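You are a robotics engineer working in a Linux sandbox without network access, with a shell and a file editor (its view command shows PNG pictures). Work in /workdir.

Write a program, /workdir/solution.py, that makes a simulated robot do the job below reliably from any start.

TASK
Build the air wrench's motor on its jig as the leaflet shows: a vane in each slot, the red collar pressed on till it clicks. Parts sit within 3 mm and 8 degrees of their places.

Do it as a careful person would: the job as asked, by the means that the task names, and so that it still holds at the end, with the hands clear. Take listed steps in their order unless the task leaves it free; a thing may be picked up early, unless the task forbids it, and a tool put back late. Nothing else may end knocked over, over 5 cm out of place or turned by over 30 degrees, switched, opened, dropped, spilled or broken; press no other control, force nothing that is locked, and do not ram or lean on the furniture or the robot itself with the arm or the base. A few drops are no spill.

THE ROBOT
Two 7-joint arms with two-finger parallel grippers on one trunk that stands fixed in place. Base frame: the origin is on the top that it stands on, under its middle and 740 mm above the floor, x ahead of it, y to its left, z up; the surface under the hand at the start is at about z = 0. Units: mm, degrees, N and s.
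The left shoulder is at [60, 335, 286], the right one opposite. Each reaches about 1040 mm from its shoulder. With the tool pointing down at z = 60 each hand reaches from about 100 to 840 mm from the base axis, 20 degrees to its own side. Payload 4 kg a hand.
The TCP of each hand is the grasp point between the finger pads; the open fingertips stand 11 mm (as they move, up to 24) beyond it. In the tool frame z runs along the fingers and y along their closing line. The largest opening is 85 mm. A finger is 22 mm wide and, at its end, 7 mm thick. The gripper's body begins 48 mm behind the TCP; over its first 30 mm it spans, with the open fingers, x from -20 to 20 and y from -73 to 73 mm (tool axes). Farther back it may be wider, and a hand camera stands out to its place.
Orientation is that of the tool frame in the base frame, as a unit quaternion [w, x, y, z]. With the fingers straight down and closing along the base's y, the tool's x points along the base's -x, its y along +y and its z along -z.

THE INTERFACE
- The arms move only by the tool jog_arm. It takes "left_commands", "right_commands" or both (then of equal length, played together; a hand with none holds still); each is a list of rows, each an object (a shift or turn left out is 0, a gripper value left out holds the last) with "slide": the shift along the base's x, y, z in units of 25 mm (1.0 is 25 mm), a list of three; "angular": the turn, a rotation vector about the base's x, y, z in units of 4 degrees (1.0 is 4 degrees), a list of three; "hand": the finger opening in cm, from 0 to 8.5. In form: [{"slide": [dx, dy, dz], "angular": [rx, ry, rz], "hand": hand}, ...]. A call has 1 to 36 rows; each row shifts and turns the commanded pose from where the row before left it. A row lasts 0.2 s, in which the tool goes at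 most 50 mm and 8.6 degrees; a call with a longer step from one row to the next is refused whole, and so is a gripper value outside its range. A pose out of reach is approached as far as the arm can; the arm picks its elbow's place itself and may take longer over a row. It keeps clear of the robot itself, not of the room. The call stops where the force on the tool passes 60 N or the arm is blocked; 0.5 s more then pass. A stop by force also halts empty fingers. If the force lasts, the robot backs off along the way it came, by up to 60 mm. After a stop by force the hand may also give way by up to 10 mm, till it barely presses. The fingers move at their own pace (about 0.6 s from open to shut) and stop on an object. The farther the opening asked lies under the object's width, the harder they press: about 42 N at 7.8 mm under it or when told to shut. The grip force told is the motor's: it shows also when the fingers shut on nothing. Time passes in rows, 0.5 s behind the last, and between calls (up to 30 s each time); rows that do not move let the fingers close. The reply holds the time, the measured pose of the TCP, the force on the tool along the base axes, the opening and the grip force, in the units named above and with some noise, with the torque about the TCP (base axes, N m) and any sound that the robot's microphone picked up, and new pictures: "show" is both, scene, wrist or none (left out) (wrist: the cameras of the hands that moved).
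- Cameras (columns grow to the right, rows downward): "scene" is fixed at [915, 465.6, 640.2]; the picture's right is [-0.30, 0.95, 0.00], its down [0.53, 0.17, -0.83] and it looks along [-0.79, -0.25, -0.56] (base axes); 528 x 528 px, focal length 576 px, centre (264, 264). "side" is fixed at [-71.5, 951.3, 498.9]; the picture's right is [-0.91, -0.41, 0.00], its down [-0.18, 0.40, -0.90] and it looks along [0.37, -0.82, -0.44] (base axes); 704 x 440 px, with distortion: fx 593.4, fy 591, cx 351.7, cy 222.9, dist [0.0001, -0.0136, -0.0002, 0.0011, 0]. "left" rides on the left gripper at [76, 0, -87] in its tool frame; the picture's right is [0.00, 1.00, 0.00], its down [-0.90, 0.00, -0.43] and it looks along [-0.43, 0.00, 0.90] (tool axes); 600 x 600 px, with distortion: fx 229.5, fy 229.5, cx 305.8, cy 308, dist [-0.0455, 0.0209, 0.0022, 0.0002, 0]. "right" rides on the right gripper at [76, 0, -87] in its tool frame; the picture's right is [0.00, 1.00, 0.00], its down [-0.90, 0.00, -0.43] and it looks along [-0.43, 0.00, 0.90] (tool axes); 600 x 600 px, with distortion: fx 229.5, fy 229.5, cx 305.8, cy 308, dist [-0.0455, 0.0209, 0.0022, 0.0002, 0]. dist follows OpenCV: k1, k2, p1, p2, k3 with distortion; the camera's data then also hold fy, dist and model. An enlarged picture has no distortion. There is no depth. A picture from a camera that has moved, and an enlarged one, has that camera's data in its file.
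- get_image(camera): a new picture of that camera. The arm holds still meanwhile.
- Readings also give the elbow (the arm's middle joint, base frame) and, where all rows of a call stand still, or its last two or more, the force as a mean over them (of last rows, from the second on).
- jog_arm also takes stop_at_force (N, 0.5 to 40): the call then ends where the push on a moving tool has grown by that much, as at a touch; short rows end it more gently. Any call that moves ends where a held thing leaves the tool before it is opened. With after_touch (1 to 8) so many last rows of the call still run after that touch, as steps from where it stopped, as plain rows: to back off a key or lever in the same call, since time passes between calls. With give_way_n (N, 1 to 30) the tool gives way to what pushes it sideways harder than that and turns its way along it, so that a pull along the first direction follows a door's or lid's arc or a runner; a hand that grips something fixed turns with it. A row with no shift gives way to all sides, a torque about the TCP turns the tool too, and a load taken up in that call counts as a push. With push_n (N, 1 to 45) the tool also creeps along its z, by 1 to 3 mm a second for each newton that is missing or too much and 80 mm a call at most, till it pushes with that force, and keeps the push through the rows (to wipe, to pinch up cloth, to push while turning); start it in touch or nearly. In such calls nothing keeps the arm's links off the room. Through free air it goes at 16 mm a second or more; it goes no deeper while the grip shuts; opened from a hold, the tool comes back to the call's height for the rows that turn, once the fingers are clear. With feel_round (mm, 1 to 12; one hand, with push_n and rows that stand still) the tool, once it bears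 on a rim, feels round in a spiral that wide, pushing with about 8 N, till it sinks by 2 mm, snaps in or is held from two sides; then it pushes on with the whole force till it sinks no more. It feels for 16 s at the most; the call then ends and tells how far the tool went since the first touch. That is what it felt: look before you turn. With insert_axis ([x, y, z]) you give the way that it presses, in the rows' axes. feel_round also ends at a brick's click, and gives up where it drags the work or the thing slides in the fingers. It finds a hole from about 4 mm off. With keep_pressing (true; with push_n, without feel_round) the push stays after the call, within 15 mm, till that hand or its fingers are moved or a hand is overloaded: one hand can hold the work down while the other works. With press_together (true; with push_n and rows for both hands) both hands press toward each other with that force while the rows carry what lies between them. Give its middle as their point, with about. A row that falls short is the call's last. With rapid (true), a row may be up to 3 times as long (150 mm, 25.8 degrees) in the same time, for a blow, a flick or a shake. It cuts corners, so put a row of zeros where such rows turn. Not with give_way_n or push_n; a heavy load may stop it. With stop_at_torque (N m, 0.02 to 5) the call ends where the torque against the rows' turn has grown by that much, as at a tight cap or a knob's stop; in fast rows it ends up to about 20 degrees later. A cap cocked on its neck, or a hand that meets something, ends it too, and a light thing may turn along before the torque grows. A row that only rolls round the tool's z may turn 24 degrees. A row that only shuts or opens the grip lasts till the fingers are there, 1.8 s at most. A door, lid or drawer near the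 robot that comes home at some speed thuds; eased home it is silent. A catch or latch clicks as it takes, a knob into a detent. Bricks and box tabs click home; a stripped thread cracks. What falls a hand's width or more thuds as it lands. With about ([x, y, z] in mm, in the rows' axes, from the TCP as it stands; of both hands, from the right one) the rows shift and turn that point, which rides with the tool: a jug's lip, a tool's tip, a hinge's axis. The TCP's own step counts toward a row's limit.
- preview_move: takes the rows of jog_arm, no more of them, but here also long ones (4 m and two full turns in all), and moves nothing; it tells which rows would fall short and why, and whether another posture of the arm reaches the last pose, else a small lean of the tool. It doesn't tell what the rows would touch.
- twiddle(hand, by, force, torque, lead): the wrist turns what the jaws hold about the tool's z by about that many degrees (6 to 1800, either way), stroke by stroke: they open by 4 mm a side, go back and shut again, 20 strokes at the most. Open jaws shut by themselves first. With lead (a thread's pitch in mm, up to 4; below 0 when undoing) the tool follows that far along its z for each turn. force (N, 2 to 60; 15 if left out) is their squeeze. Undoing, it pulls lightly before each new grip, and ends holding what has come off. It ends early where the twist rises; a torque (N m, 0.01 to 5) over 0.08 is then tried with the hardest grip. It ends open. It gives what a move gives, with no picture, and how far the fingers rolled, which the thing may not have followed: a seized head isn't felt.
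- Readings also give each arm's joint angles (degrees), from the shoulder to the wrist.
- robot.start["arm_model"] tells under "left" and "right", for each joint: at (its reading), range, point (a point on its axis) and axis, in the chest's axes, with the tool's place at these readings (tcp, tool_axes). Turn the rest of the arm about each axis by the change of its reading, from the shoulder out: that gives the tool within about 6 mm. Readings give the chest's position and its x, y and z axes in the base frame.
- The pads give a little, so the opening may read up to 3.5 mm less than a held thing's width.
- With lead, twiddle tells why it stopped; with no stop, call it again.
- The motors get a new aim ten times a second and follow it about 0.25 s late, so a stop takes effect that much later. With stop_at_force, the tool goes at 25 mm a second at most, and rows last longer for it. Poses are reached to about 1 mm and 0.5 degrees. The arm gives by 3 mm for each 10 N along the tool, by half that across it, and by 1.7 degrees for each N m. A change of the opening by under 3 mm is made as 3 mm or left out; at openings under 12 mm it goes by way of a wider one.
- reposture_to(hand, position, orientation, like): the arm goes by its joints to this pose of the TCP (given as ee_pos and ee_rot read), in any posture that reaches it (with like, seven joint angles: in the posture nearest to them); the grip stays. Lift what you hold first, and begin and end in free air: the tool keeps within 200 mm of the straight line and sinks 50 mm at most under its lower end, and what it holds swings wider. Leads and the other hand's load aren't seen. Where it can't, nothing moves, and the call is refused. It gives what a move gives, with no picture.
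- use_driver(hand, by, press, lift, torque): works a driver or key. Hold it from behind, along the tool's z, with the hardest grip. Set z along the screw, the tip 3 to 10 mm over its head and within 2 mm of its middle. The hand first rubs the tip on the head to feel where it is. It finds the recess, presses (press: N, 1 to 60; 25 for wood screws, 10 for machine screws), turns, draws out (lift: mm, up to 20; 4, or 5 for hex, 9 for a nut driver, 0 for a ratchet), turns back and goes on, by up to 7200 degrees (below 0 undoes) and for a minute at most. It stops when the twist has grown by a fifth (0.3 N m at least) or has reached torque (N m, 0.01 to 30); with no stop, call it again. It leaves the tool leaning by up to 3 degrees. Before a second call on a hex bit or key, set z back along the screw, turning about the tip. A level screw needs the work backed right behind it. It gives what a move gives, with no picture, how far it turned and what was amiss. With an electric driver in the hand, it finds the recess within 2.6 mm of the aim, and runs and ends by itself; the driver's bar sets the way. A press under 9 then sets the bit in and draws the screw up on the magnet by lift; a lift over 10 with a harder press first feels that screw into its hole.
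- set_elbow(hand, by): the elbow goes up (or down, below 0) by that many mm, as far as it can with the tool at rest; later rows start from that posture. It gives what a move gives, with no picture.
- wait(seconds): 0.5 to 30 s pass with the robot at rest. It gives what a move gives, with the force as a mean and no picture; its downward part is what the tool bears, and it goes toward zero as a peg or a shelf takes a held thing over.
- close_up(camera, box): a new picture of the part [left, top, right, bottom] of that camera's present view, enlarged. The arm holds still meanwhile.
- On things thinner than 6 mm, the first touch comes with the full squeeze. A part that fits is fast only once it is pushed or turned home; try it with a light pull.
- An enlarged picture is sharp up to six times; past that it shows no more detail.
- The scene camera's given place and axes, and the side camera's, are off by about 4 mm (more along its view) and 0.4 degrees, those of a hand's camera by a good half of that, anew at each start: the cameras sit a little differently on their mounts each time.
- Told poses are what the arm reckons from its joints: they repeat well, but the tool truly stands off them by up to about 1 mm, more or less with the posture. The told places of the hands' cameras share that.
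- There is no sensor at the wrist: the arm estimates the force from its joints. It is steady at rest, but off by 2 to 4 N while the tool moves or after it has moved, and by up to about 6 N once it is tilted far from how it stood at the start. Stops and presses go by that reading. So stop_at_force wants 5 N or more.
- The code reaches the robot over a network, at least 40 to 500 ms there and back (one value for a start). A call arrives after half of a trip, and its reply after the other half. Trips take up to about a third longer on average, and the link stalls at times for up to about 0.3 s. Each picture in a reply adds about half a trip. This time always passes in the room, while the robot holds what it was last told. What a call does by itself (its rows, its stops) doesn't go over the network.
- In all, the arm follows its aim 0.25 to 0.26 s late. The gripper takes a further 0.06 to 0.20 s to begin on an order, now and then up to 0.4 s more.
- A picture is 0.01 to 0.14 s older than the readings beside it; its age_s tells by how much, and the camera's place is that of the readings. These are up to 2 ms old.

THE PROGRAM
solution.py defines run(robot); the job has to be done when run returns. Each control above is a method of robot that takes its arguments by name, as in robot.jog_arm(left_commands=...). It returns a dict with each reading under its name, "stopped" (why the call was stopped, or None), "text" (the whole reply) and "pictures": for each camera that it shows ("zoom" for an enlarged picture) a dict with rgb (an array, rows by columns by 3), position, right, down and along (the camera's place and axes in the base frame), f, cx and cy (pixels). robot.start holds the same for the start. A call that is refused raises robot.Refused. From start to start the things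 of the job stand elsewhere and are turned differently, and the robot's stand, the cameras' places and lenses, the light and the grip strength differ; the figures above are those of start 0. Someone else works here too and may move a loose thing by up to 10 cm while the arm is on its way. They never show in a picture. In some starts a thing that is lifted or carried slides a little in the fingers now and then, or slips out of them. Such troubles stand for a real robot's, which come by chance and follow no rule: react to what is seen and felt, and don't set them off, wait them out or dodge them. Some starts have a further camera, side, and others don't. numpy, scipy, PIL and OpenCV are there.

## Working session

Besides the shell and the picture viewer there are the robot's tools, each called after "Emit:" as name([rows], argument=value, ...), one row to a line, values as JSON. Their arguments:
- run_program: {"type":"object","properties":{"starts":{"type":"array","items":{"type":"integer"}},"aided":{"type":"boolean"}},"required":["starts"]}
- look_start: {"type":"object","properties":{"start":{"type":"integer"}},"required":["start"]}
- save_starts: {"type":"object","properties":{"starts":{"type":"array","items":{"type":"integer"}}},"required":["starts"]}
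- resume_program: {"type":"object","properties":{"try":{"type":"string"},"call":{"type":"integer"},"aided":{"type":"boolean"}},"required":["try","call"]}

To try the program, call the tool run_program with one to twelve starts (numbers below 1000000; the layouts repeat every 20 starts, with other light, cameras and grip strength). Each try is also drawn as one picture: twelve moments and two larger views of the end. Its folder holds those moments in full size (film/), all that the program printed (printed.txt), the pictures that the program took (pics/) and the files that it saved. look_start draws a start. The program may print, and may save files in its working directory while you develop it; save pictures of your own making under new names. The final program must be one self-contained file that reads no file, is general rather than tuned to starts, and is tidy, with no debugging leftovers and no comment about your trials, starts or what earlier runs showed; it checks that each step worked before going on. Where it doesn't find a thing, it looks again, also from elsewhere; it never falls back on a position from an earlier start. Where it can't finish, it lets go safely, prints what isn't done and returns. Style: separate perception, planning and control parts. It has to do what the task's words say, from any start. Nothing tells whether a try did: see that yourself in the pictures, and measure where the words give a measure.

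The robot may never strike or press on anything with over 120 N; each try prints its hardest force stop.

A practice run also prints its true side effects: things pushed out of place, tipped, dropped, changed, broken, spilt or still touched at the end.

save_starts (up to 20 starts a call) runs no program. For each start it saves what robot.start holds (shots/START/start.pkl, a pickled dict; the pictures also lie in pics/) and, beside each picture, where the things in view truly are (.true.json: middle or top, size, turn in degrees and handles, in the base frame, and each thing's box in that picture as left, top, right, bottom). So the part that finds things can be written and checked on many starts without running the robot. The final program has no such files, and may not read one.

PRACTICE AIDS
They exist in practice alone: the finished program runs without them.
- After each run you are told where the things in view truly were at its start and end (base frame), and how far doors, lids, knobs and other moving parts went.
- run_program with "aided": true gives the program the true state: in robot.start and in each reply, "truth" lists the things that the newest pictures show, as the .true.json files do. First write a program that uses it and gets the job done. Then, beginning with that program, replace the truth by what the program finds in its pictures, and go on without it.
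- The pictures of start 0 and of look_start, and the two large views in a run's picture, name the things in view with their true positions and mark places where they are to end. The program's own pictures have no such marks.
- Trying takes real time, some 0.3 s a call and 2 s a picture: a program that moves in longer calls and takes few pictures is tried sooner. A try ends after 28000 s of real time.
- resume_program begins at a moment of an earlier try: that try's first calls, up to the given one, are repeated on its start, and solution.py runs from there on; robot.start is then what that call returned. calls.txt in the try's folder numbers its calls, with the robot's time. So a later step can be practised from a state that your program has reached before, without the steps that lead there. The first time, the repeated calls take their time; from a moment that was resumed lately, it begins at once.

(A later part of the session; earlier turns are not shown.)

```bash
cd /workdir && cat src/23_finding.py src/24_fallen.py src/30_room.py
```

```text
# ======================================================================================
# Perception: from hunches in a wide picture to things recognised in an enlarged one
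# ======================================================================================

GOOD_FIT = 0.5
EITHER_WAY = np.r_[-9:10:1.5, 171:190:1.5]


@dataclass
class Hunch:
    """A place where the colours suggest a thing that stands upright: a fixture's name or a kind of part."""
    thing: object
    pose: np.ndarray
    score: float = 0.0

    @property
    def shape(self):
        return (FIXTURE_SHAPES.get(self.thing) or part_shape(self.thing)).at(self.pose)


def hunches(plan, thing, known, square_to=None):
    """The likeliest places for the thing on a map, clear of the known shapes, best first.

    A fixture stands square to the heading square_to, if that is given.
    """
    def allowed(grid):
        coarse = grid[::4, ::4]
        points = np.column_stack([coarse.reshape(-1, 2), np.full(coarse[..., 0].size, 4.0)])
        free = np.min([shape.distances(points) for shape in known], axis=0).reshape(coarse.shape[:2]) > 3
        return np.repeat(np.repeat(free, 4, axis=0), 4, axis=1)[:grid.shape[0], :grid.shape[1]]

    yaws = (0,) if thing not in FIXTURE_SHAPES else range(0, 180, 5) if square_to is None else (square_to, square_to + 90)
    return [Hunch(thing, pose, score) for score, pose in plan.find(PATTERNS[thing], yaws, allowed=allowed, count=2, spacing=40)]


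def recognise(view, hunch, screens=()):
    """The thing's exact pose if the enlarged picture bears the hunch out, else None."""
    thing = hunch.thing
    turns = EITHER_WAY if thing in FIXTURE_SHAPES else any_turns(thing)
    pose, fit = measure(view, thing, hunch.pose, 10, turns, screens, LOOSE if thing == "jig" else FLAT)
    pose = upright([*origin(pose)[:2], 0], heading(pose))
    colours = likeness(view, PATTERNS[thing], pose)
    note("recognise", getattr(thing, "name", thing), round(hunch.score, 3), origin(hunch.pose), origin(pose), round(heading(pose)), "fit", round(fit, 2), "colours", round(colours, 3))
    return pose if fit > GOOD_FIT and colours > 0.05 else None


# ======================================================================================
# Perception: parts that have fallen, and may lie or lean anyhow
# ======================================================================================

class Evidence:
    """What a picture says for and against a part being there, given the scenery that is known.

    The scenery is a list of shapes, each with the colour that it shows.
    """

    def __init__(self, view, kind, scenery, cells=150):
        self.view, self.kind, self.stride = view, kind, len(view.rgb) / cells
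        eye, ticks = origin(view.pose), (np.arange(cells) + 0.5) * self.stride
        rays = view.rays(np.stack(np.meshgrid(ticks, ticks), axis=-1).reshape(-1, 2))
        ranges = np.array([shape.ranges(eye, rays) for shape, _ in scenery] + [eye[2] / np.maximum(-rays[:, 2], 0.05)])
        behind = np.array([colour for _, colour in scenery] + ["mat"])[ranges.argmin(axis=0)].reshape(cells, cells)
        self.ranges = ranges.min(axis=0).reshape(cells, cells).astype(np.float32)
        self.hits = eye + self.ranges[..., None] * rays.reshape(cells, cells, 3)

        def shown(colour):
            return cv2.resize(view.colours[colour], (cells, cells), interpolation=cv2.INTER_AREA)

        self.expected = np.max([cv2.dilate(np.float32(behind == colour), np.ones((5, 5))) * shown(colour)
                                for colour in np.unique(behind)], axis=0)
        like = shown(kind.colour)
        self.votes = np.maximum(like - self.expected, 0) - (1 - like)    # from -1 (against) to 1 (for)

    def suspects(self):
        """The places of blobs that nothing known accounts for and that could be the part, likeliest first."""
        count, labels = cv2.connectedComponents(cv2.morphologyEx(np.uint8(self.votes > 0.2), cv2.MORPH_CLOSE, np.ones((3, 3))))
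        depths = (self.hits - origin(self.view.pose)) @ self.view.pose[:3, 2]
        areas = (self.stride / self.view.focal[0]) ** 2 * depths ** 3 / self.ranges
        found = []
        for blob in (labels == label for label in range(1, count)):
            size = areas[blob].sum() / outside_of(self.kind)[2]
            if 0.12 < size < 4:
                inner, outer = (cv2.dilate(np.uint8(blob), np.ones((span, span))) for span in (5, 9))
                if self.expected[outer > inner].mean() > 0.7:
                    found.append((abs(np.log(size)), np.median(self.hits[blob], axis=0)))
        return [place for _, place in sorted(found, key=lambda each: each[0])]

    def votes_at(self, points, blur):
        """The votes for these points, smoothed over blur mm, and whether the camera sees the points."""
        sigma = blur * self.view.pixels_per_mm(points.reshape(-1, 3)[0]) / self.stride
        pixels = self.view.project(points)
        layers = View.sample(np.dstack([cv2.GaussianBlur(self.votes, (0, 0), sigma), self.ranges]), pixels / self.stride)
        seen = np.linalg.norm(points - origin(self.view.pose), axis=-1) < layers[..., 1] + 3
        return layers[..., 0], seen & self.view.shows(pixels)

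    def weigh(self, spots, normals, blur):
        """For each way that the part might lie: the votes within its silhouette, and how much of that is seen."""
        toward = origin(self.view.pose) - spots.mean(axis=1)
        facing = np.maximum(np.einsum("npk,nk->np", normals, toward / np.linalg.norm(toward, axis=1, keepdims=True)), 0)
        votes, seen = self.votes_at(spots, blur)
        return (facing * seen * votes).mean(axis=1), (facing * seen).mean(axis=1)

    def overflow(self, pose):
        """The share of a band around the part's silhouette that looks like the part, too."""
        size, silhouettes = np.ones(2) * 3 * self.view.pixels_per_mm(origin(pose)) / self.stride, np.zeros(self.votes.shape, np.uint8)
        for outline in part_shape(self.kind).at(pose).outlines:
            cv2.fillConvexPoly(silhouettes, cv2.convexHull(np.int32(self.view.project(outline) / self.stride)), 1)
        inner, outer = (cv2.dilate(silhouettes, np.ones(np.int32(span * size) | 1)) for span in (1.3, 3.3))
        return float(np.mean(self.votes[outer > inner] > 0.2)) if inner.any() else 0.0


@lru_cache(maxsize=None)
def outside_of(kind, count=300):
    """Spots all over a part's outside (from its middle), the normals there, and the mean area of its silhouette."""
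    shape = part_shape(kind)
    low, high = shape.points.min(axis=0), shape.points.max(axis=0)
    spots = np.random.default_rng(0).uniform(low, high, (40000, 3))
    skin = (abs(shape.distances(spots) + 0.25) < 0.25) & (np.hypot(spots[:, 0], spots[:, 1]) >= kind.bore)
    spots = spots[skin][:count]
    normals = np.stack([shape.distances(spots + 0.01 * axis) - shape.distances(spots) for axis in np.eye(3)], axis=1) / 0.01
    return spots - [0, 0, kind.height / 2], normals, skin.mean() * np.prod(high - low) / 0.5 / 4


def find_fallen(evidence, kind, around):
    """The part's pose near this place that agrees best with all the evidence, and how well (0 to 1).

    The poses are bred: the best of each round are shaken, ever more gently, to give the next.
    """
    rng, (spots, normals, area) = np.random.default_rng(0), outside_of(kind)
    size = np.linalg.norm(spots, axis=1).max()
    cloud = around + rng.uniform(-1, 1, (60000, 3)) * [size + 20, size + 20, size + 45]
    cloud = cloud[cloud[:, 2] > 0]
    votes = sum(np.prod(each.votes_at(cloud, np.sqrt(area) / 4), axis=0) for each in evidence)
    middles = cloud[rng.choice(np.argsort(-votes)[:60], 5000)]
    turns = Rotation.from_quat(rng.normal(size=(len(middles), 4)))
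    for shake in np.geomspace(5.0, 0.25, 16):
        matrices = turns.as_matrix().transpose(0, 2, 1)
        offsets = spots @ matrices
        middles[:, 2] = np.maximum(middles[:, 2], 0.2 - offsets[..., 2].min(axis=1))
        weighed = [each.weigh(offsets + middles[:, None], normals @ matrices, max(0.5, shake / 2)) for each in evidence]
        votes, seen = np.sum(weighed, axis=0)
        best = np.argsort(-votes)[:40]
        pose, fit = shift(*middles[best[0]]), votes[best[0]] / (seen[best[0]] + 0.03)
        pose[:3, :3] = turns[best[0]].as_matrix()
        parents = rng.choice(best, 900)
        vigour = shake * rng.uniform(0.2, 1.0, (900, 1)) ** 2
        middles = middles[parents] + vigour * rng.normal(size=(900, 3))
        spin = vigour * rng.normal(size=(900, 3)) / [size, size, max(kind.bulk)[0]] * 2
        turns = turns[parents] * Rotation.from_rotvec(spin)
        if not kind.reversible:
            turns = turns * Rotation.from_rotvec(np.outer(rng.random(900) < 0.1, [np.pi, 0, 0]))
    pose = pose @ shift(z=-kind.height / 2)
    return pose, fit - max(each.overflow(pose) for each in evidence)


def squared(kind, pose):
    """The pose turned about the part's axis till its y, or a vane's x if that is nearer, is level."""
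    roll = -bearing_of([pose[2, 0], -pose[2, 1]])
    return pose @ turn(z=wrapped(roll, 90 if kind is VANE else 180))


def settled(kind, pose, views, screens):
    """Makes the most of a pose that silhouettes gave: which way up the part is, and whether it rests on the bench."""
    middle = kind.middle(pose)
    if tilt_of(pose) > 90 and kind is not ROTOR:
        pose = kind.turned_over(pose)
    lean = tilt_of(pose)
    if lean < 6:
        pose = upright(middle, heading(pose)) @ shift(z=-kind.height / 2)
    else:
        pose = squared(kind, pose)
        if abs(lean - 90) < 5:
            level = np.cross(pose[:3, 2], [0, 0, 1])
            pose = shift(*middle) @ turn(*((lean - 90) * level / length(level))) @ shift(*-middle) @ pose
    if part_shape(kind).at(pose).bottom < 2.5:
        pose = raised(pose, -part_shape(kind).at(pose).bottom)
    if kind in KEYS and (lean < 6 or kind.flat):
        found, fit = max((measure(view, kind, pose, 4, any_turns(kind), screens) for view in views), key=lambda each: each[1])
        return found if fit > GOOD_FIT or not kind.flat else kind.turned_over(pose)
    return pose


# ======================================================================================
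# Planning: the room that things take
# ======================================================================================

POLE_SHAPE = post(52, 0, 70) + box((-114, 74), (-32, 32), (0, 110)) + post(34, 0, 900)
ARM_BASE_SHAPE = post(58, 0, 360)
LEAFLET_SHAPE = box((-12, 60), (-LEAFLET_WIDTH / 2 - 12, LEAFLET_WIDTH / 2 + 12), (0, 340)).at(
    turn(y=np.degrees(np.arctan2(LEAFLET_DEPTH, LEAFLET_HEIGHT))))
WALL_SHAPE = box((0, 100), (-900, 900), (0, 415))


def bolt_heads(x, y, top, radius):
    return joined([post(radius, 0, top).at(shift(i * x, j * y)) for i in (-1, 1) for j in (-1, 1)])


BOLT_SHAPES = {"jig": bolt_heads(35, 45, 13.2, 4.8), "rack": bolt_heads(16.5, 95, 7.6, 3.2), "stand": bolt_heads(22.5, 57, 7.6, 3.4)}
FIXTURE_SHAPES = {
    "jig": box((-40, 40), (-50, 50), (0, 10)) + post(36.2, 0, JIG_RIM) + BOLT_SHAPES["jig"],
    "rack": box((-22, 22), (-100, 100), (0, 5)) + box((-12, 12), (-90, 90), (0, RACK_TOP)) + BOLT_SHAPES["rack"],
    "stand": box((-28, 28), (-62, 62), (0, 5)) + box((-18, 18), (-50, 50), (0, STAND_TOP)) + BOLT_SHAPES["stand"],
}


@dataclass(eq=False)
class Part:
    kind: Kind
    angle: float = 0.0          # its turn in the built motor
    pose: np.ndarray = None     # None while it isn't known where it is
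    inserted: bool = False      # it has been let go into the motor
    built: bool = False         # it has been found to sit right there

    @property
    def fallen(self):
        return tilt_of(self.pose) > 3


class Bench:
    """What is known about the things on the bench."""

    def __init__(self, shoulders):
        self.fixtures = {}
        self.parts = ([Part(kind) for kind in (DOWEL, BRONZE)] + [Part(ROTOR, SLOT_ANGLES[0]), Part(CYLINDER)]
                      + [Part(VANE, angle) for angle in SLOT_ANGLES] + [Part(kind) for kind in (ALLOY, BEARING, COLLAR)])
        self.robot = [POLE_SHAPE] + [ARM_BASE_SHAPE.at(shift(x, y)) for x, y, _ in shoulders]

    @property
    def jig(self):
        return self.fixtures["jig"]

    def part(self, kind):
        return next(part for part in self.parts if part.kind is kind)

    def seat(self, part):
        """The part's pose in the built motor."""
        out = {DOWEL: PIN_OFFSET, VANE: VANE_RADIUS}.get(part.kind, 0.0)
        return self.jig @ turn(z=part.angle) @ shift(x=out, z=part.kind.seat)

    def enter(self, thing, pose):
        """Notes where a thing has been found."""
        if thing not in FIXTURE_SHAPES:
            next(part for part in self.parts if part.kind is thing and part.pose is None).pose = pose
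            return
        self.fixtures[thing] = pose
        kind, pockets = {"rack": (VANE, RACK_POCKETS), "stand": (DOWEL, (STAND_POCKET,))}.get(thing, (None, ()))
        poses = sorted((pose @ shift(y=y, z=POCKET_FLOOR) @ turn(z=90) for y in pockets), key=lambda each: apart(each, self.jig))
        for part, pocket in zip([part for part in self.parts if part.kind is kind], poses):
            part.pose = pocket

    def motor(self, without=None):
        """The shapes of the parts that are built in and stick out."""
        return [part_shape(part.kind).at(self.seat(part)) for part in self.parts
                if part.built and part is not without and part.kind is not VANE]

    def surroundings(self):
        """The shapes of the robot's trunk, the leaflet and the wall behind it."""
        if "leaflet" not in self.fixtures:
            return self.robot
        leaflet = self.fixtures["leaflet"]
        wall = upright(origin(leaflet @ shift(x=LEAFLET_DEPTH)), heading(self.jig))
        return self.robot + [LEAFLET_SHAPE.at(leaflet), WALL_SHAPE.at(wall)]

    def things(self, without=None):
        """The shapes of all that stands on the bench; those of loose parts with some room to spare."""
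        fixtures = [shape.at(self.fixtures[name]) for name, shape in FIXTURE_SHAPES.items() if name in self.fixtures]
        return self.surroundings() + fixtures + self.motor(without) + [
            part_shape(part.kind, 2.5).at(part.pose) for part in self.parts
            if part is not without and not part.built and part.pose is not None]

    def scenery(self):
        """All the known shapes, each with the colour that it shows; small things come with a seam around them."""
        seen = [(shape.at(self.fixtures[name] @ shift(z=0.5)), "steel") for name, shape in BOLT_SHAPES.items() if name in self.fixtures]
        seen += [(shape.at(self.fixtures[name]), "dull") for name, shape in FIXTURE_SHAPES.items() if name in self.fixtures]
        seen += [(post(5.5, 0, JIG_RIM + 0.5).at(self.jig @ shift(x=PIN_OFFSET)), "any")]
        seen += [(part_shape(part.kind, 1.5 * (part.kind is VANE)).at(part.pose), part.kind.colour)
                 for part in self.parts if part.pose is not None]
        return seen + [(shape, "any") for shape in self.surroundings()]
```

```bash
cd /workdir && cat src/31_plans.py src/40_arm.py
```

```text
# ======================================================================================
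# Planning: reach, grasps and routes
# ======================================================================================

TRAVEL_HEIGHT = 128.0    # all that stands on the bench is lower, but for the leaflet
HOVER = 14.0             # from a part's top to the fingertips, for the last look at it
APPROACH_GAP = 14.0      # how much wider than a part the fingers come down around it
RELEASE_GAP = 9.0


def pointing_down(position, yaw, lean=0.0):
    """A tool pose; the camera is on the side opposite to yaw, and leaning lowers it."""
    return upright(position, yaw) @ turn(y=180 - lean)


def raised(pose, by):
    return shift(z=by) @ pose


def wrist_of(tool):
    return tool[:3, 3] - WRIST_BEHIND * tool[:3, 2]


class Reach:
    """What one arm can reach with its elbow up."""
    UPPER_ARM, FOREARM = 420.8, 314.4
    NEAREST, FARTHEST = 254.0, 722.0    # from the shoulder to the wrist

    def __init__(self, shoulder):
        self.shoulder = np.asarray(shoulder, float)
        # The arm keeps this far from the trunk's pole and from the other arm's base.
        self.columns = ((np.zeros(2), 105.0), (self.shoulder[:2] * [1, -1], 140.0))

    def azimuth(self, tool):
        return bearing_of(wrist_of(tool) - self.shoulder)

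    def roll(self, tool):
        """The tool's turn against the arm; the last joint can't take it through 0."""
        return (heading(tool) - self.azimuth(tool)) % 360

    def _slopes(self, tool):
        """How steeply the upper arm and the forearm rise, in radians."""
        to_wrist = wrist_of(tool) - self.shoulder
        span, upper, fore = length(to_wrist), self.UPPER_ARM, self.FOREARM
        cosines = np.array([upper ** 2 + span ** 2 - fore ** 2, fore ** 2 + span ** 2 - upper ** 2]) / [upper, fore]
        return np.arcsin(to_wrist[2] / span) + np.arccos(np.clip(cosines / (2 * span), -1, 1)) * [1, -1]

    def elbow_height(self, tool):
        return self.shoulder[2] + self.UPPER_ARM * np.sin(self._slopes(tool)[0])

    def joints(self, tool):
        """About the joint angles of the plain posture for this pose."""
        upper, fore = np.degrees(self._slopes(tool))
        sense = -np.sign(self.shoulder[1])
        return [sense * self.azimuth(tool), 90 - upper, 0, upper - fore, 0, 90 + fore, sense * (self.roll(tool) - 180)]

    def strain(self, tool):
        """How awkward the pose is: 0 at ease, infinite out of reach."""
        to_wrist = wrist_of(tool) - self.shoulder
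        span, roll, azimuth = length(to_wrist), abs(self.roll(tool) - 180), bearing_of(to_wrist)
        if not self.NEAREST < span < self.FARTHEST or roll > 158 or abs(azimuth) > 140 or length(to_wrist[:2]) < 150:
            return np.inf
        spare = np.inf
        for column, room in self.columns:
            offset = column - self.shoulder[:2]
            share = np.clip(offset @ to_wrist[:2] / (to_wrist[:2] @ to_wrist[:2]), 0, 1)
            spare = min(spare, length(offset - share * to_wrist[:2]) - room)
        slope = self._slopes(tool)[1]
        forearm = np.cos(slope) * direction(azimuth) + [0, 0, np.sin(slope)]
        flex = np.degrees(np.arccos(np.clip(forearm @ tool[:3, 2], -1, 1)))
        if flex > 110 or spare < 0:
            return np.inf
        excess = [(340 - span) / 55, (span - 620) / 70, (roll - 105) / 35, (abs(azimuth) - 85) / 35, (flex - 95) / 12,
                  (25 - spare) / 12]
        return float(np.sum(np.maximum(excess, 0) ** 2))


def grasps(part):
    """Poses of the tool in the part's frame, with how little they are liked."""
    kind = part.kind
    if part.lying:
        yield from lying_grasps(kind)
        return
    for spin in range(0, 360, 180 if kind is VANE else 15):
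        # With its hole on the closing line, a part can't swing in the fingers if it misses the dowel.
        swing = 5 * abs(direction(spin)[0]) if kind.period == 360 else 0.0
        for lean in (0, 10, -10, 20, -20, 30, -30):
            # A leaning hand takes a flat part with the low corners of its fingers.
            corner = 6.0 * np.sign(lean) if kind.height < 20 else 0.0
            for offset in {VANE: (8.0, -8.0), BRONZE: (corner,) if lean else (4.0, -4.0)}.get(kind, (corner,)):
                height = kind.tips + FINGER_HALF_WIDTH * abs(np.sin(np.radians(lean)))
                tips = turn(z=spin) @ pointing_down([offset, 0, height], 0, lean)
                yield tips @ shift(z=-tip_reach(kind.width)), swing + 4 * (lean != 0) + abs(lean) / 5 + (lean / 15) ** 2


def lying_grasps(kind):
    """The hand leans toward the part's top, so that it can stand it up by leaning as far the other way."""
    for lean in (45, 35, 55):
        sin, cos = np.sin(np.radians(lean)), np.cos(np.radians(lean))
        depth = min(12.0, (kind.lying[2, 3] - 1.5 - FINGER_HALF_WIDTH * sin) / cos)
        tool = pointing_down([0, 0, kind.lying[2, 3]], 0, -lean)
        yield inverse(kind.lying) @ tool @ shift(z=depth - tip_reach(grip_width(kind, True))), abs(lean - 45) / 5


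def grip_width(kind, lying):
    return 2 * max(kind.bulk)[0] if lying else kind.width


def hover_over(part, tool):
    """The tool pose straight above the grasp from which the part is last looked at."""
    top = part_shape(part.kind).at(part.pose).points[:, 2].max()
    lowest = hand_shape(grip_width(part.kind, part.lying) + APPROACH_GAP).at(tool).points[:, 2].min()
    return raised(tool, top + HOVER - lowest)


def crowding(tool, openings, things, least=1.2):
    """How tight it is for the hand: 0 in the open, infinite with less than the least gap."""
    hands = [hand_shape(opening).at(tool) for opening in openings]
    if min(hand.points[:, 2].min() for hand in hands) < 0.5:
        return np.inf
    gaps = np.min([hand.gaps(things) for hand in hands], axis=0)
    return np.inf if gaps.min() < least else float(np.sum(4 * np.exp(-gaps[gaps < 20] / 4)))


def effort(reach, tool):
    """The strain of the pose and of the way up from it."""
    return max(reach.strain(tool), reach.strain(raised(tool, 70)))


@dataclass
class Transfer:
    """One way to take a part and bring it to a goal."""
    cost: float
    side: str
    grasp: np.ndarray    # the tool's pose in the part's frame
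    goal: np.ndarray     # the part's pose where it is let go


def seat_goals(bench, part):
    """The poses in which a part may be let go into the motor, with how little they are liked."""
    kind = part.kind
    # The fingers can't follow a vane into its slot or the bearing into its recess; beside the
    # dowel they have to stay higher still. These parts slide down the rest of the way.
    lifts = {VANE: (6.8, 9.5, 13, 18, 25, 28.5, 32), BEARING: (6.4, 8, 10)}.get(kind, (0.0, 2.5))
    return [(raised(bench.seat(part) @ turn(z=spin), lift), lift - lifts[0] if kind is VANE else 5 * (lift - lifts[0]))
            for spin in np.arange(0, 360, kind.period or 15) for lift in lifts]


def resting_goals(bench, part, reaches):
    """Poses in which a part may be put down to be taken anew, turned about as it will be built in."""
    if part.pocket is not None:
        return [(part.pocket @ turn(z=spin), 0.0) for spin in np.arange(0, 360, part.kind.period or 30)]
    things, spots = bench.things(without=part), []
    for x in range(-160, 161, 40):
        for y in range(-280, 281, 40):
            spot = bench.jig @ shift(x, y)
            room = post(35, 0, 60).at(spot).gaps(things, far=60).min()
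            ease = min(reach.strain(pointing_down([*origin(spot)[:2], 40], reach.azimuth(spot) + 180)) for reach in reaches.values())
            if room > 20 and ease < 1:
                spots.append(((60 - room) / 8 + np.hypot(x, y) / 200 + 3 * ease, spot))
    goals = []
    for dislike, spot in sorted(spots, key=lambda each: each[0]):
        if len(goals) < 72 and all(apart(spot, goal) > 70 for goal, _ in goals):
            goals += [(spot @ turn(z=spin), dislike + (abs(spin) / 15 if part.kind.period == 360 else 0.0))
                      for spin in range(-180, 180, 30)]
    return goals


def transfers(bench, part, goals, reaches, busy_side=None, held=None):
    """The ways to bring the part to one of the goals in one go, best first.

    For a part that is in the fingers already, held is its pose in the tool frame and the opening.
    """
    things, found, known = bench.things(without=part), [], {}
    width = round(held[1]) if held else grip_width(part.kind, part.lying)

    def placing(tool):
        key = (np.round(tool, 1) + 0.0).tobytes()
        if key not in known:
            efforts = {side: effort(reach, tool) for side, reach in reaches.items()}
            reached = min(efforts.values()) < np.inf
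            tight = crowding(tool, (width, width + RELEASE_GAP), things, 0.2 if held else 1.2) if reached else 0
            known[key] = {side: each + tight for side, each in efforts.items()}
        return known[key]

    for grasp, dislike in [(inverse(held[0]), 0.0)] if held else grasps(part):
        pick = part.pose @ grasp
        efforts = {side: 0.0 if held else effort(reach, pick) for side, reach in reaches.items()}
        if min(efforts.values()) == np.inf:
            continue
        dislike += 0.0 if held else crowding(pick, (width, width + APPROACH_GAP), things)
        for goal, goal_dislike in goals if dislike < np.inf else ():
            place = goal @ grasp
            # A slot is best seen from outside.
            behind = part.kind is VANE and place[:2, 0] @ (origin(goal) - origin(bench.jig))[:2] < 0
            for side, reach in reaches.items():
                cost = (dislike + goal_dislike + efforts[side] + placing(place)[side] + 3 * behind
                        + abs(reach.roll(place) - reach.roll(pick)) / (60 if held else 200) + 2.0 * (side != busy_side))
                if cost < np.inf:
                    found.append(Transfer(cost, side, grasp, goal))
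    return sorted(found, key=lambda transfer: transfer.cost)


def lookout(bench, arm_reach, kind, goal, held):
    """The tool pose from which the camera sees, past the part in the fingers, what it has to meet."""
    built = max([JIG_RIM] + [part.kind.top for part in bench.parts if part.built])
    tool = raised(goal, built + 9 - goal[2, 3]) @ inverse(held)
    away = -direction(bearing_of(tool[:3, 0]))
    for back in np.array([1.0, 0.6, 0.3]) * (62 if kind.width > 40 else 40):
        if arm_reach.strain(shift(*(back * away)) @ tool) < arm_reach.strain(tool) + 3:
            return shift(*(back * away)) @ tool
    return tool


# What each kind of part has to meet on its way in.
MARKS = {DOWEL: ("jig",), BRONZE: ("jig", DOWEL), ROTOR: ("plate",), CYLINDER: ("plate", ROTOR, DOWEL), VANE: (ROTOR,),
         ALLOY: ("shaft", DOWEL), BEARING: ("shaft",), COLLAR: ("shaft",)}


def gates(bench, part, goal, marks):
    """The narrow places on the way in, each as the pose in which the part's underside passes it.

    marks holds the poses of what the part has to meet, as they were just measured.
    """
    def at(pose, z, yaw=heading(goal)):
        return upright([*origin(pose)[:2], z], yaw)

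    def over_dowel(yaw):
        return at(marks[DOWEL], DOWEL.top, yaw) @ shift(x=-PIN_OFFSET)

    kind = part.kind
    shoulder = ROTOR.seat + ROTOR_SHOULDER
    if kind is DOWEL:
        return [at(marks["jig"] @ shift(x=PIN_OFFSET), JIG_FLOOR)]
    if kind is BRONZE:
        return [over_dowel(heading(goal)), at(marks["jig"], JIG_RIM)]
    if kind is ROTOR:
        return [at(marks["plate"], BRONZE.top)]
    if kind is CYLINDER:
        # The bore is off centre: on the dowel's side it only just clears the rotor.
        return [over_dowel(heading(goal)), at(marks[ROTOR], shoulder) @ shift(x=0.7), at(marks["plate"], BRONZE.top)]
    if kind is VANE:
        wanted = heading(bench.jig) + part.angle
        slot = wrapped(heading(marks[ROTOR]) - wanted, ROTOR.period)
        room = 0.0 if abs(part.angle) < 60 else 0.3
        # Once it is in, the vane takes the rotor round to where the leaflet has it.
        return [at(at(marks[ROTOR], 0, wanted + off) @ shift(x=VANE_RADIUS + room), z, heading(goal) + off)
                for off, z in ((slot, shoulder), (0.0, shoulder - 14))]
    if kind is ALLOY:
        yaw = bearing_of(origin(marks[DOWEL]) - origin(marks["shaft"]))
        between = blend(at(marks["shaft"], DOWEL.top, yaw), over_dowel(yaw), 0.5)
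        return [at(blend(at(marks["shaft"], 0, yaw), between, 0.5), ROTOR.top, yaw), between]
    return [at(marks["shaft"], ROTOR.top)]


def pressing_pose(bench, part, opening, reach, present):
    """The tool pose whose fingertips rest on the part's top once it is home, turned little from the present one."""
    top, dowel = origin(bench.seat(part) @ shift(z=part.kind.height)), part_shape(DOWEL).at(bench.seat(bench.part(DOWEL)))

    def cost(tool):
        tight = 0.0 if part.kind is DOWEL else crowding(tool, (opening,), [dowel])
        return effort(reach, tool) + tight + abs(reach.roll(tool) - reach.roll(present)) / 100

    return min((pointing_down(top + [0, 0, tip_reach(opening)], heading(present) + spin) for spin in range(0, 360, 15)), key=cost)


def viewpoints(target, height, reaches, things, yaws=range(0, 360, 30)):
    """Tool poses at this height whose camera looks steeply down at the target, as (cost, side, pose), best first."""
    found = []
    for yaw in yaws:
        for ahead in (30, 30 + 0.3 * height, 30 - 0.3 * height):
            tool = pointing_down([*target[:2], height], yaw) @ shift(x=-ahead)
            if hand_shape(85).at(tool).gaps(things).min() > 12:
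                found += [(reach.strain(tool) + abs(ahead - 30) / 40 + abs(reach.roll(tool) - 180) / 500, side, tool)
                          for side, reach in reaches.items()]
    return sorted((each for each in found if each[0] < np.inf), key=lambda each: each[0])


def blend(start, goal, share, sweep=0.0):
    """The pose a share of the way to the goal; sweep is the turn about the vertical on that way."""
    rest = rotation_vector(turn(z=-sweep) @ goal @ inverse(start))
    pose = turn(z=share * sweep) @ turn(*(share * rest)) @ start
    pose[:3, 3] = origin(start) + share * (origin(goal) - origin(start))
    return pose


def straight(start, goal, step, sweep=0.0):
    """Poses on the straight way to the goal, at most step apart."""
    count = int(np.ceil(max(apart(start, goal) / step, max(abs(sweep), angle_between(start, goal)) / 8.0, 1) - 1e-6))
    return [blend(start, goal, (k + 1) / count, sweep) for k in range(count)]


def route(reach, start, roll, goal, body, things, step=35.0):
    """A free way for the tool as two lists of poses: up and across, then down. None if there is none.

    roll is the tool's present turn against the arm, and body the shape of the hand with its load.
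    """
    def level(tool, height):
        return raised(tool, max(0.0, height - body.at(tool).points[:, 2].min()))

    def across(first, second, bow):
        """The wrist swings round the shoulder, the more so the greater the bow."""
        swing = reach.azimuth(second) - reach.azimuth(first)
        radii = [length((wrist_of(tool) - reach.shoulder)[:2]) for tool in (first, second)]
        count = int(max(apart(first, second), np.radians(abs(swing)) * max(radii)) / step) + 1
        sweep = swing + reach.roll(second) - roll
        count = max(count, len(straight(first, second, step, sweep)))
        poses = []
        for share in np.arange(1, count + 1) / count:
            tool = blend(first, second, share, sweep)
            to_wrist = wrist_of(tool) - reach.shoulder
            bowed = (1 - bow) * length(to_wrist[:2]) + bow * np.interp(share, (0, 1), radii)
            needed = np.sqrt(max((reach.NEAREST + 8) ** 2 - to_wrist[2] ** 2, 150.0 ** 2))
            out = max(bowed, min(needed, *radii)) * direction(reach.azimuth(first) + share * swing)
            poses.append(shift(*(out - to_wrist)[:2]) @ tool)
        return poses

    def gap(tool):
        return body.at(tool).gaps(things).min()

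    for height in TRAVEL_HEIGHT + np.array([0, 60, 130, 310]):
        up, over = level(start, height), level(goal, height)
        for bow in (1.0, 0.5, 0.0, -0.7):
            poses = across(up, over, bow)
            if min(map(gap, poses)) >= max(0.0, min(12.0, gap(up) - 0.5, gap(over) - 0.5)):
                rise = straight(start, up, step) + [up] if apart(start, up) > 1 else []
                return rise + poses, straight(over, goal, step) if apart(over, goal) > 1 else []
    return None


# ======================================================================================
# Control: one arm and its camera
# ======================================================================================

class Setback(Exception):
    """A step went wrong in a way that another try may mend."""


class Arm:
    MOST_ROWS = 36
    TOUCH = 7.0    # the growth in force that counts as a touch
    AXIAL_GIVE, SIDE_GIVE, OUTWARD_GIVE = 0.3, 0.15, 0.1    # mm for each N

    def __init__(self, robot, side):
        self.robot, self.side = robot, side
        start = robot.start
        second_joint = np.array(start["arm_model"][side]["point"][1])
        self.reach = Reach(start["chest position"] + second_joint @ np.array(start["chest axes"]))
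        self._read(start)
        self.aim, self._readings = self.pose, 1    # the commanded pose, from which rows count
        self.load, self.held = None, None          # the part in the fingers, and its pose in the tool frame
        self.load_width = 0.0
        self.parked = self.clicked = False
        self.camera = Camera(self)

    def _read(self, reply):
        w, x, y, z = reply[f"{self.side}_ee_rot"]
        self.pose = shift(*reply[f"{self.side}_ee_pos"])
        self.pose[:3, :3] = Rotation.from_quat([x, y, z, w]).as_matrix()
        self.opening = float(reply[f"{self.side}_gripper_width"])
        self.force = np.array(reply[f"{self.side}_wrist_force"], float)
        self.joints, self.elbow = reply[f"{self.side}_joint angles"], reply[f"{self.side}_elbow"]

    @property
    def roll(self):
        """The tool's turn against the arm, on the side of 0 on which the last joint stands."""
        by_joint = 180 + self.joints[6] * (1 if self.side == "right" else -1)
        return by_joint + wrapped(self.reach.roll(self.pose) - by_joint)

    def shape(self):
        """The hand with its load, in the tool frame."""
        hand = hand_shape(float(np.clip(round(self.opening), 0, 85)))
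        return hand if self.load is None else hand + part_shape(self.load.kind).at(self.held)

    def _rows(self, poses):
        return [{"slide": ((origin(pose) - origin(before)) / 25).tolist(),
                 "angular": (rotation_vector(pose @ inverse(before)) / 4).tolist()}
                for before, pose in zip([self.aim] + poses, poses)]

    def can_follow(self, poses):
        every = -(-len(poses) // (self.MOST_ROWS - 1))
        rows = self._rows(poses[::-every][::-1])
        return "fall short" not in self.robot.preview_move(**{f"{self.side}_commands": rows})["text"]

    def jog(self, poses, opening=None, **options):
        """Takes the tool through the poses, a row for each, till it is stopped. Gives the last reply."""
        poses = [row for before, pose in zip([self.aim] + poses, poses) for row in straight(before, pose, 45)]
        for first in range(0, len(poses), self.MOST_ROWS):
            chunk = poses[first:first + self.MOST_ROWS]
            rows = self._rows(chunk)
            if opening is not None:
                rows[0]["hand"] = min(opening, 85.0) / 10
            reply = self.robot.jog_arm(**{f"{self.side}_commands": rows}, **options)
            self._read(reply)
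            self.clicked |= any(sound in reply["text"] for sound in ("click", "snap"))
            self.aim, self._readings = (self.pose, 1) if reply["stopped"] else (chunk[-1], self._readings)
            if self.load is not None and not self.grips(self.load_width):
                raise Setback("it slipped out of the fingers")
            if reply["stopped"]:
                break
        return reply

    def is_at(self, pose):
        return apart(self.pose, pose) < 2.5 and angle_between(self.pose, pose) < 2.0

    def follow(self, poses, opening=None):
        """Takes the tool through poses in free air."""
        goal = poses[-1]
        stopped = self.jog(poses, opening)["stopped"]
        if not self.is_at(goal):
            self.aim, self._readings = self.pose, 1
            if not stopped and apart(self.pose, goal) < 25:
                stopped = self.jog(straight(self.aim, goal, 4))["stopped"]
        if stopped or not self.is_at(goal):
            self.aim = self.pose
            raise Setback(f"the {self.side} arm didn't get through: {stopped or 'out of reach'}")
        # The commanded pose isn't told; each reading scatters about it.
        self._readings = min(self._readings + 1, 6)
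        self.aim = blend(self.aim, self.pose, 1 / self._readings)

    def glide(self, goal, step=12.0):
        """A straight move through free air that ends slowly, for the arm is exact only when slow."""
        near = blend(goal, self.aim, min(1.0, 3.0 / max(apart(goal, self.aim), 1e-6)))
        self.follow(straight(self.aim, near, step) + straight(near, goal, 1.0))

    def feel_along(self, poses, force=TOUCH):
        """A slow move that ends at a touch. Tells whether it got to the end untouched."""
        return not self.jog(poses, stop_at_force=force)["stopped"] and self.is_at(poses[-1])

    def rise(self, height):
        """Goes straight up, slowly at first, till the hand and its load are above this height."""
        by = height - self.shape().at(self.aim).points[:, 2].min()
        if by > 0:
            first = raised(self.aim, min(by, 12))
            self.follow(straight(self.aim, first, 4) + (straight(first, raised(self.aim, by), 12) if by > 12 else []))

    def raise_elbow(self):
        """The elbow sinks to one side as the tool turns; this brings it back up."""
        lack = self.reach.elbow_height(self.pose) - self.elbow[2]
        if lack > 20:
            self._read(self.robot.set_elbow(hand=self.side, by=float(lack - 4)))

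    def unwind(self):
        """Goes back to the plain posture; the tool strays meanwhile and needs room."""
        x, y, z, w = Rotation.from_matrix(self.aim[:3, :3]).as_quat().tolist()
        try:
            self._read(self.robot.reposture_to(hand=self.side, position=origin(self.aim).tolist(), orientation=[w, x, y, z],
                                               like=[float(angle) for angle in self.reach.joints(self.aim)]))
        except self.robot.Refused:
            return
        self.aim, self._readings = self.pose, 1

    def grip(self, opening):
        self.jog([self.aim], opening)

    def grips(self, width):
        """Whether the fingers stand as far apart as they would on a thing of this width."""
        return abs(self.opening - width + 0.4) < min(2.5, width / 2)

    def feel_round(self):
        """From a touch, lets the load find its way down in a small spiral."""
        self.jog([self.aim] * 2, push_n=10.0, feel_round=3.0, insert_axis=[0, 0, -1])
        self.aim, self._readings = raised(self.pose, -10 * self.AXIAL_GIVE), 0

    def press(self, force, lowest, home):
        """From a touch, pushes straight down with up to this force. Gives the height that the TCP reached.

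        It ends early at a click, at the lowest height, or when the tool stands still at or below home.
        Under load the arm gives upward and outward from its shoulder; the aim makes up for both.
        """
        start, rest, outward = origin(self.pose), self.force, direction(self.reach.azimuth(self.pose))
        heights = [np.inf, np.inf, start[2]]
        for _ in range(30):
            load, bottomed = self.force - rest, heights[-1] < home and heights[-3] - heights[-1] < 0.4
            if self.clicked or bottomed or load[2] > force - 2 or heights[-1] < lowest:
                break
            more = min(force - load[2], 8.0)
            stray = (origin(self.pose) - start - self.SIDE_GIVE * load) * [1, 1, 0]
            step = -more * (self.OUTWARD_GIVE * outward + [0, 0, self.AXIAL_GIVE]) - 0.5 * stray
            stopped = self.jog(straight(self.aim, shift(*step) @ self.aim, 1.2))["stopped"]
            heights.append(self.pose[2, 3])
            if stopped:
                break
        self.jog(straight(self.aim, shift(*(start + [0, 0, 1] - origin(self.aim))) @ self.aim, 2.5))
        return min(heights)


class Camera:
    """The camera on an arm's hand."""
    SHARPEST = 6.0    # the greatest enlargement that shows more

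    def __init__(self, arm):
        self.arm, self.correction = arm, np.eye(4)
        self.latest = self._wide(arm.robot.start)
        self.mount = inverse(arm.pose) @ self.latest.told

    def _wide(self, reply):
        view = View(reply["pictures"][self.arm.side], self.correction)
        view.hide(self.arm.shape().at(self.arm.pose).outlines[:7])
        return view

    def wide(self):
        self.latest = self._wide(self.arm.robot.get_image(camera=self.arm.side))
        return self.latest

    def close(self, point, size):
        """An enlarged picture that shows about size mm around the point."""
        pose, lens = self.arm.pose @ self.mount @ self.correction, self.latest
        side = min(lens.rgb.shape[:2])
        depth = max((point - origin(pose)) @ pose[:3, 2], 20.0)
        span = int(np.clip(size * lens.focal[0] / depth, side / self.SHARPEST, side))
        left, top = np.clip(lens.project(point, pose) - span / 2, 0, side - span).astype(int).tolist()
        reply = self.arm.robot.close_up(camera=self.arm.side, box=[left, top, left + span, top + span])
        return View(reply["pictures"]["zoom"], self.correction, lens.mat)


class Crew:
    """The two arms at the bench: one works while the other is parked."""

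    def __init__(self, robot):
        self.arms = {side: Arm(robot, side) for side in ("left", "right")}
        self.reaches = {side: arm.reach for side, arm in self.arms.items()}
        self.bench = Bench([reach.shoulder for reach in self.reaches.values()])
        self.busy = None

    def holder(self):
        return next((arm for arm in self.arms.values() if arm.load is not None), None)

    def obstacles(self, arm):
        others = [other.shape().at(other.pose) for other in self.arms.values() if other is not arm]
        return self.bench.things(without=arm.load) + others

    def _route(self, arm, goal):
        return route(arm.reach, arm.aim, arm.roll, goal, arm.shape(), self.obstacles(arm))

    def travel(self, arm, goal, opening=None):
        """Takes the tool to the goal, above all that stands on the bench."""
        way = self._route(arm, goal)
        if way is not None and (abs(arm.joints[2]) > 75 or not arm.can_follow(way[0] + way[1])):
            self._unwind(arm)
            way = self._route(arm, goal)
            way = way if way is not None and arm.can_follow(way[0] + way[1]) else None
        if way is None:
            raise Setback(f"the {arm.side} arm has no way there")
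        arm.follow(way[0], opening)
        arm.raise_elbow()
        if way[1]:
            arm.follow(way[1])

    def _unwind(self, arm):
        """Sorts the arm's joints out, high up and where its upper arm stands nearly upright."""
        azimuth = arm.reach.azimuth(arm.aim)
        for swing in (0, 25, -25, 50, -50):
            spot = arm.reach.shoulder + 340 * direction(azimuth + swing)
            tool = pointing_down([*spot[:2], 290], azimuth + swing + np.clip(arm.roll, 45, 315))
            if arm.shape().at(tool).gaps(self.obstacles(arm), far=60).min() < 60:
                continue
            way = self._route(arm, tool)
            if way is not None and arm.can_follow(way[0] + way[1]):
                arm.follow(way[0] + way[1])
                arm.raise_elbow()
                arm.unwind()
                return

    def park(self, arm):
        """Swings the arm out to its own side, as far as there is room."""
        for azimuth in np.array([85, 60, 35, 10, -15]) * np.sign(arm.reach.shoulder[1]):
            for out, height in ((360, 220), (290, 200), (230, 200)):
                spot = arm.reach.shoulder + out * direction(azimuth)
                tool = pointing_down([*spot[:2], height], azimuth + np.clip(arm.roll, 100, 260))
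                if arm.shape().at(tool).gaps(self.obstacles(arm)).min() < 20:
                    continue
                way = self._route(arm, tool)
                if way is not None and max(pose[2, 3] for pose in way[0]) < 400:
                    self.travel(arm, tool)
                    if abs(arm.joints[2]) > 12:
                        arm.unwind()
                    arm.parked = True
                    return
        raise Setback(f"there is no room to park the {arm.side} arm")

    def use(self, side):
        """The arm of this side, with the other one out of its way."""
        for other in self.arms.values():
            if other.side != side and not other.parked:
                self.park(other)
        self.busy, self.arms[side].parked = side, False
        return self.arms[side]
```

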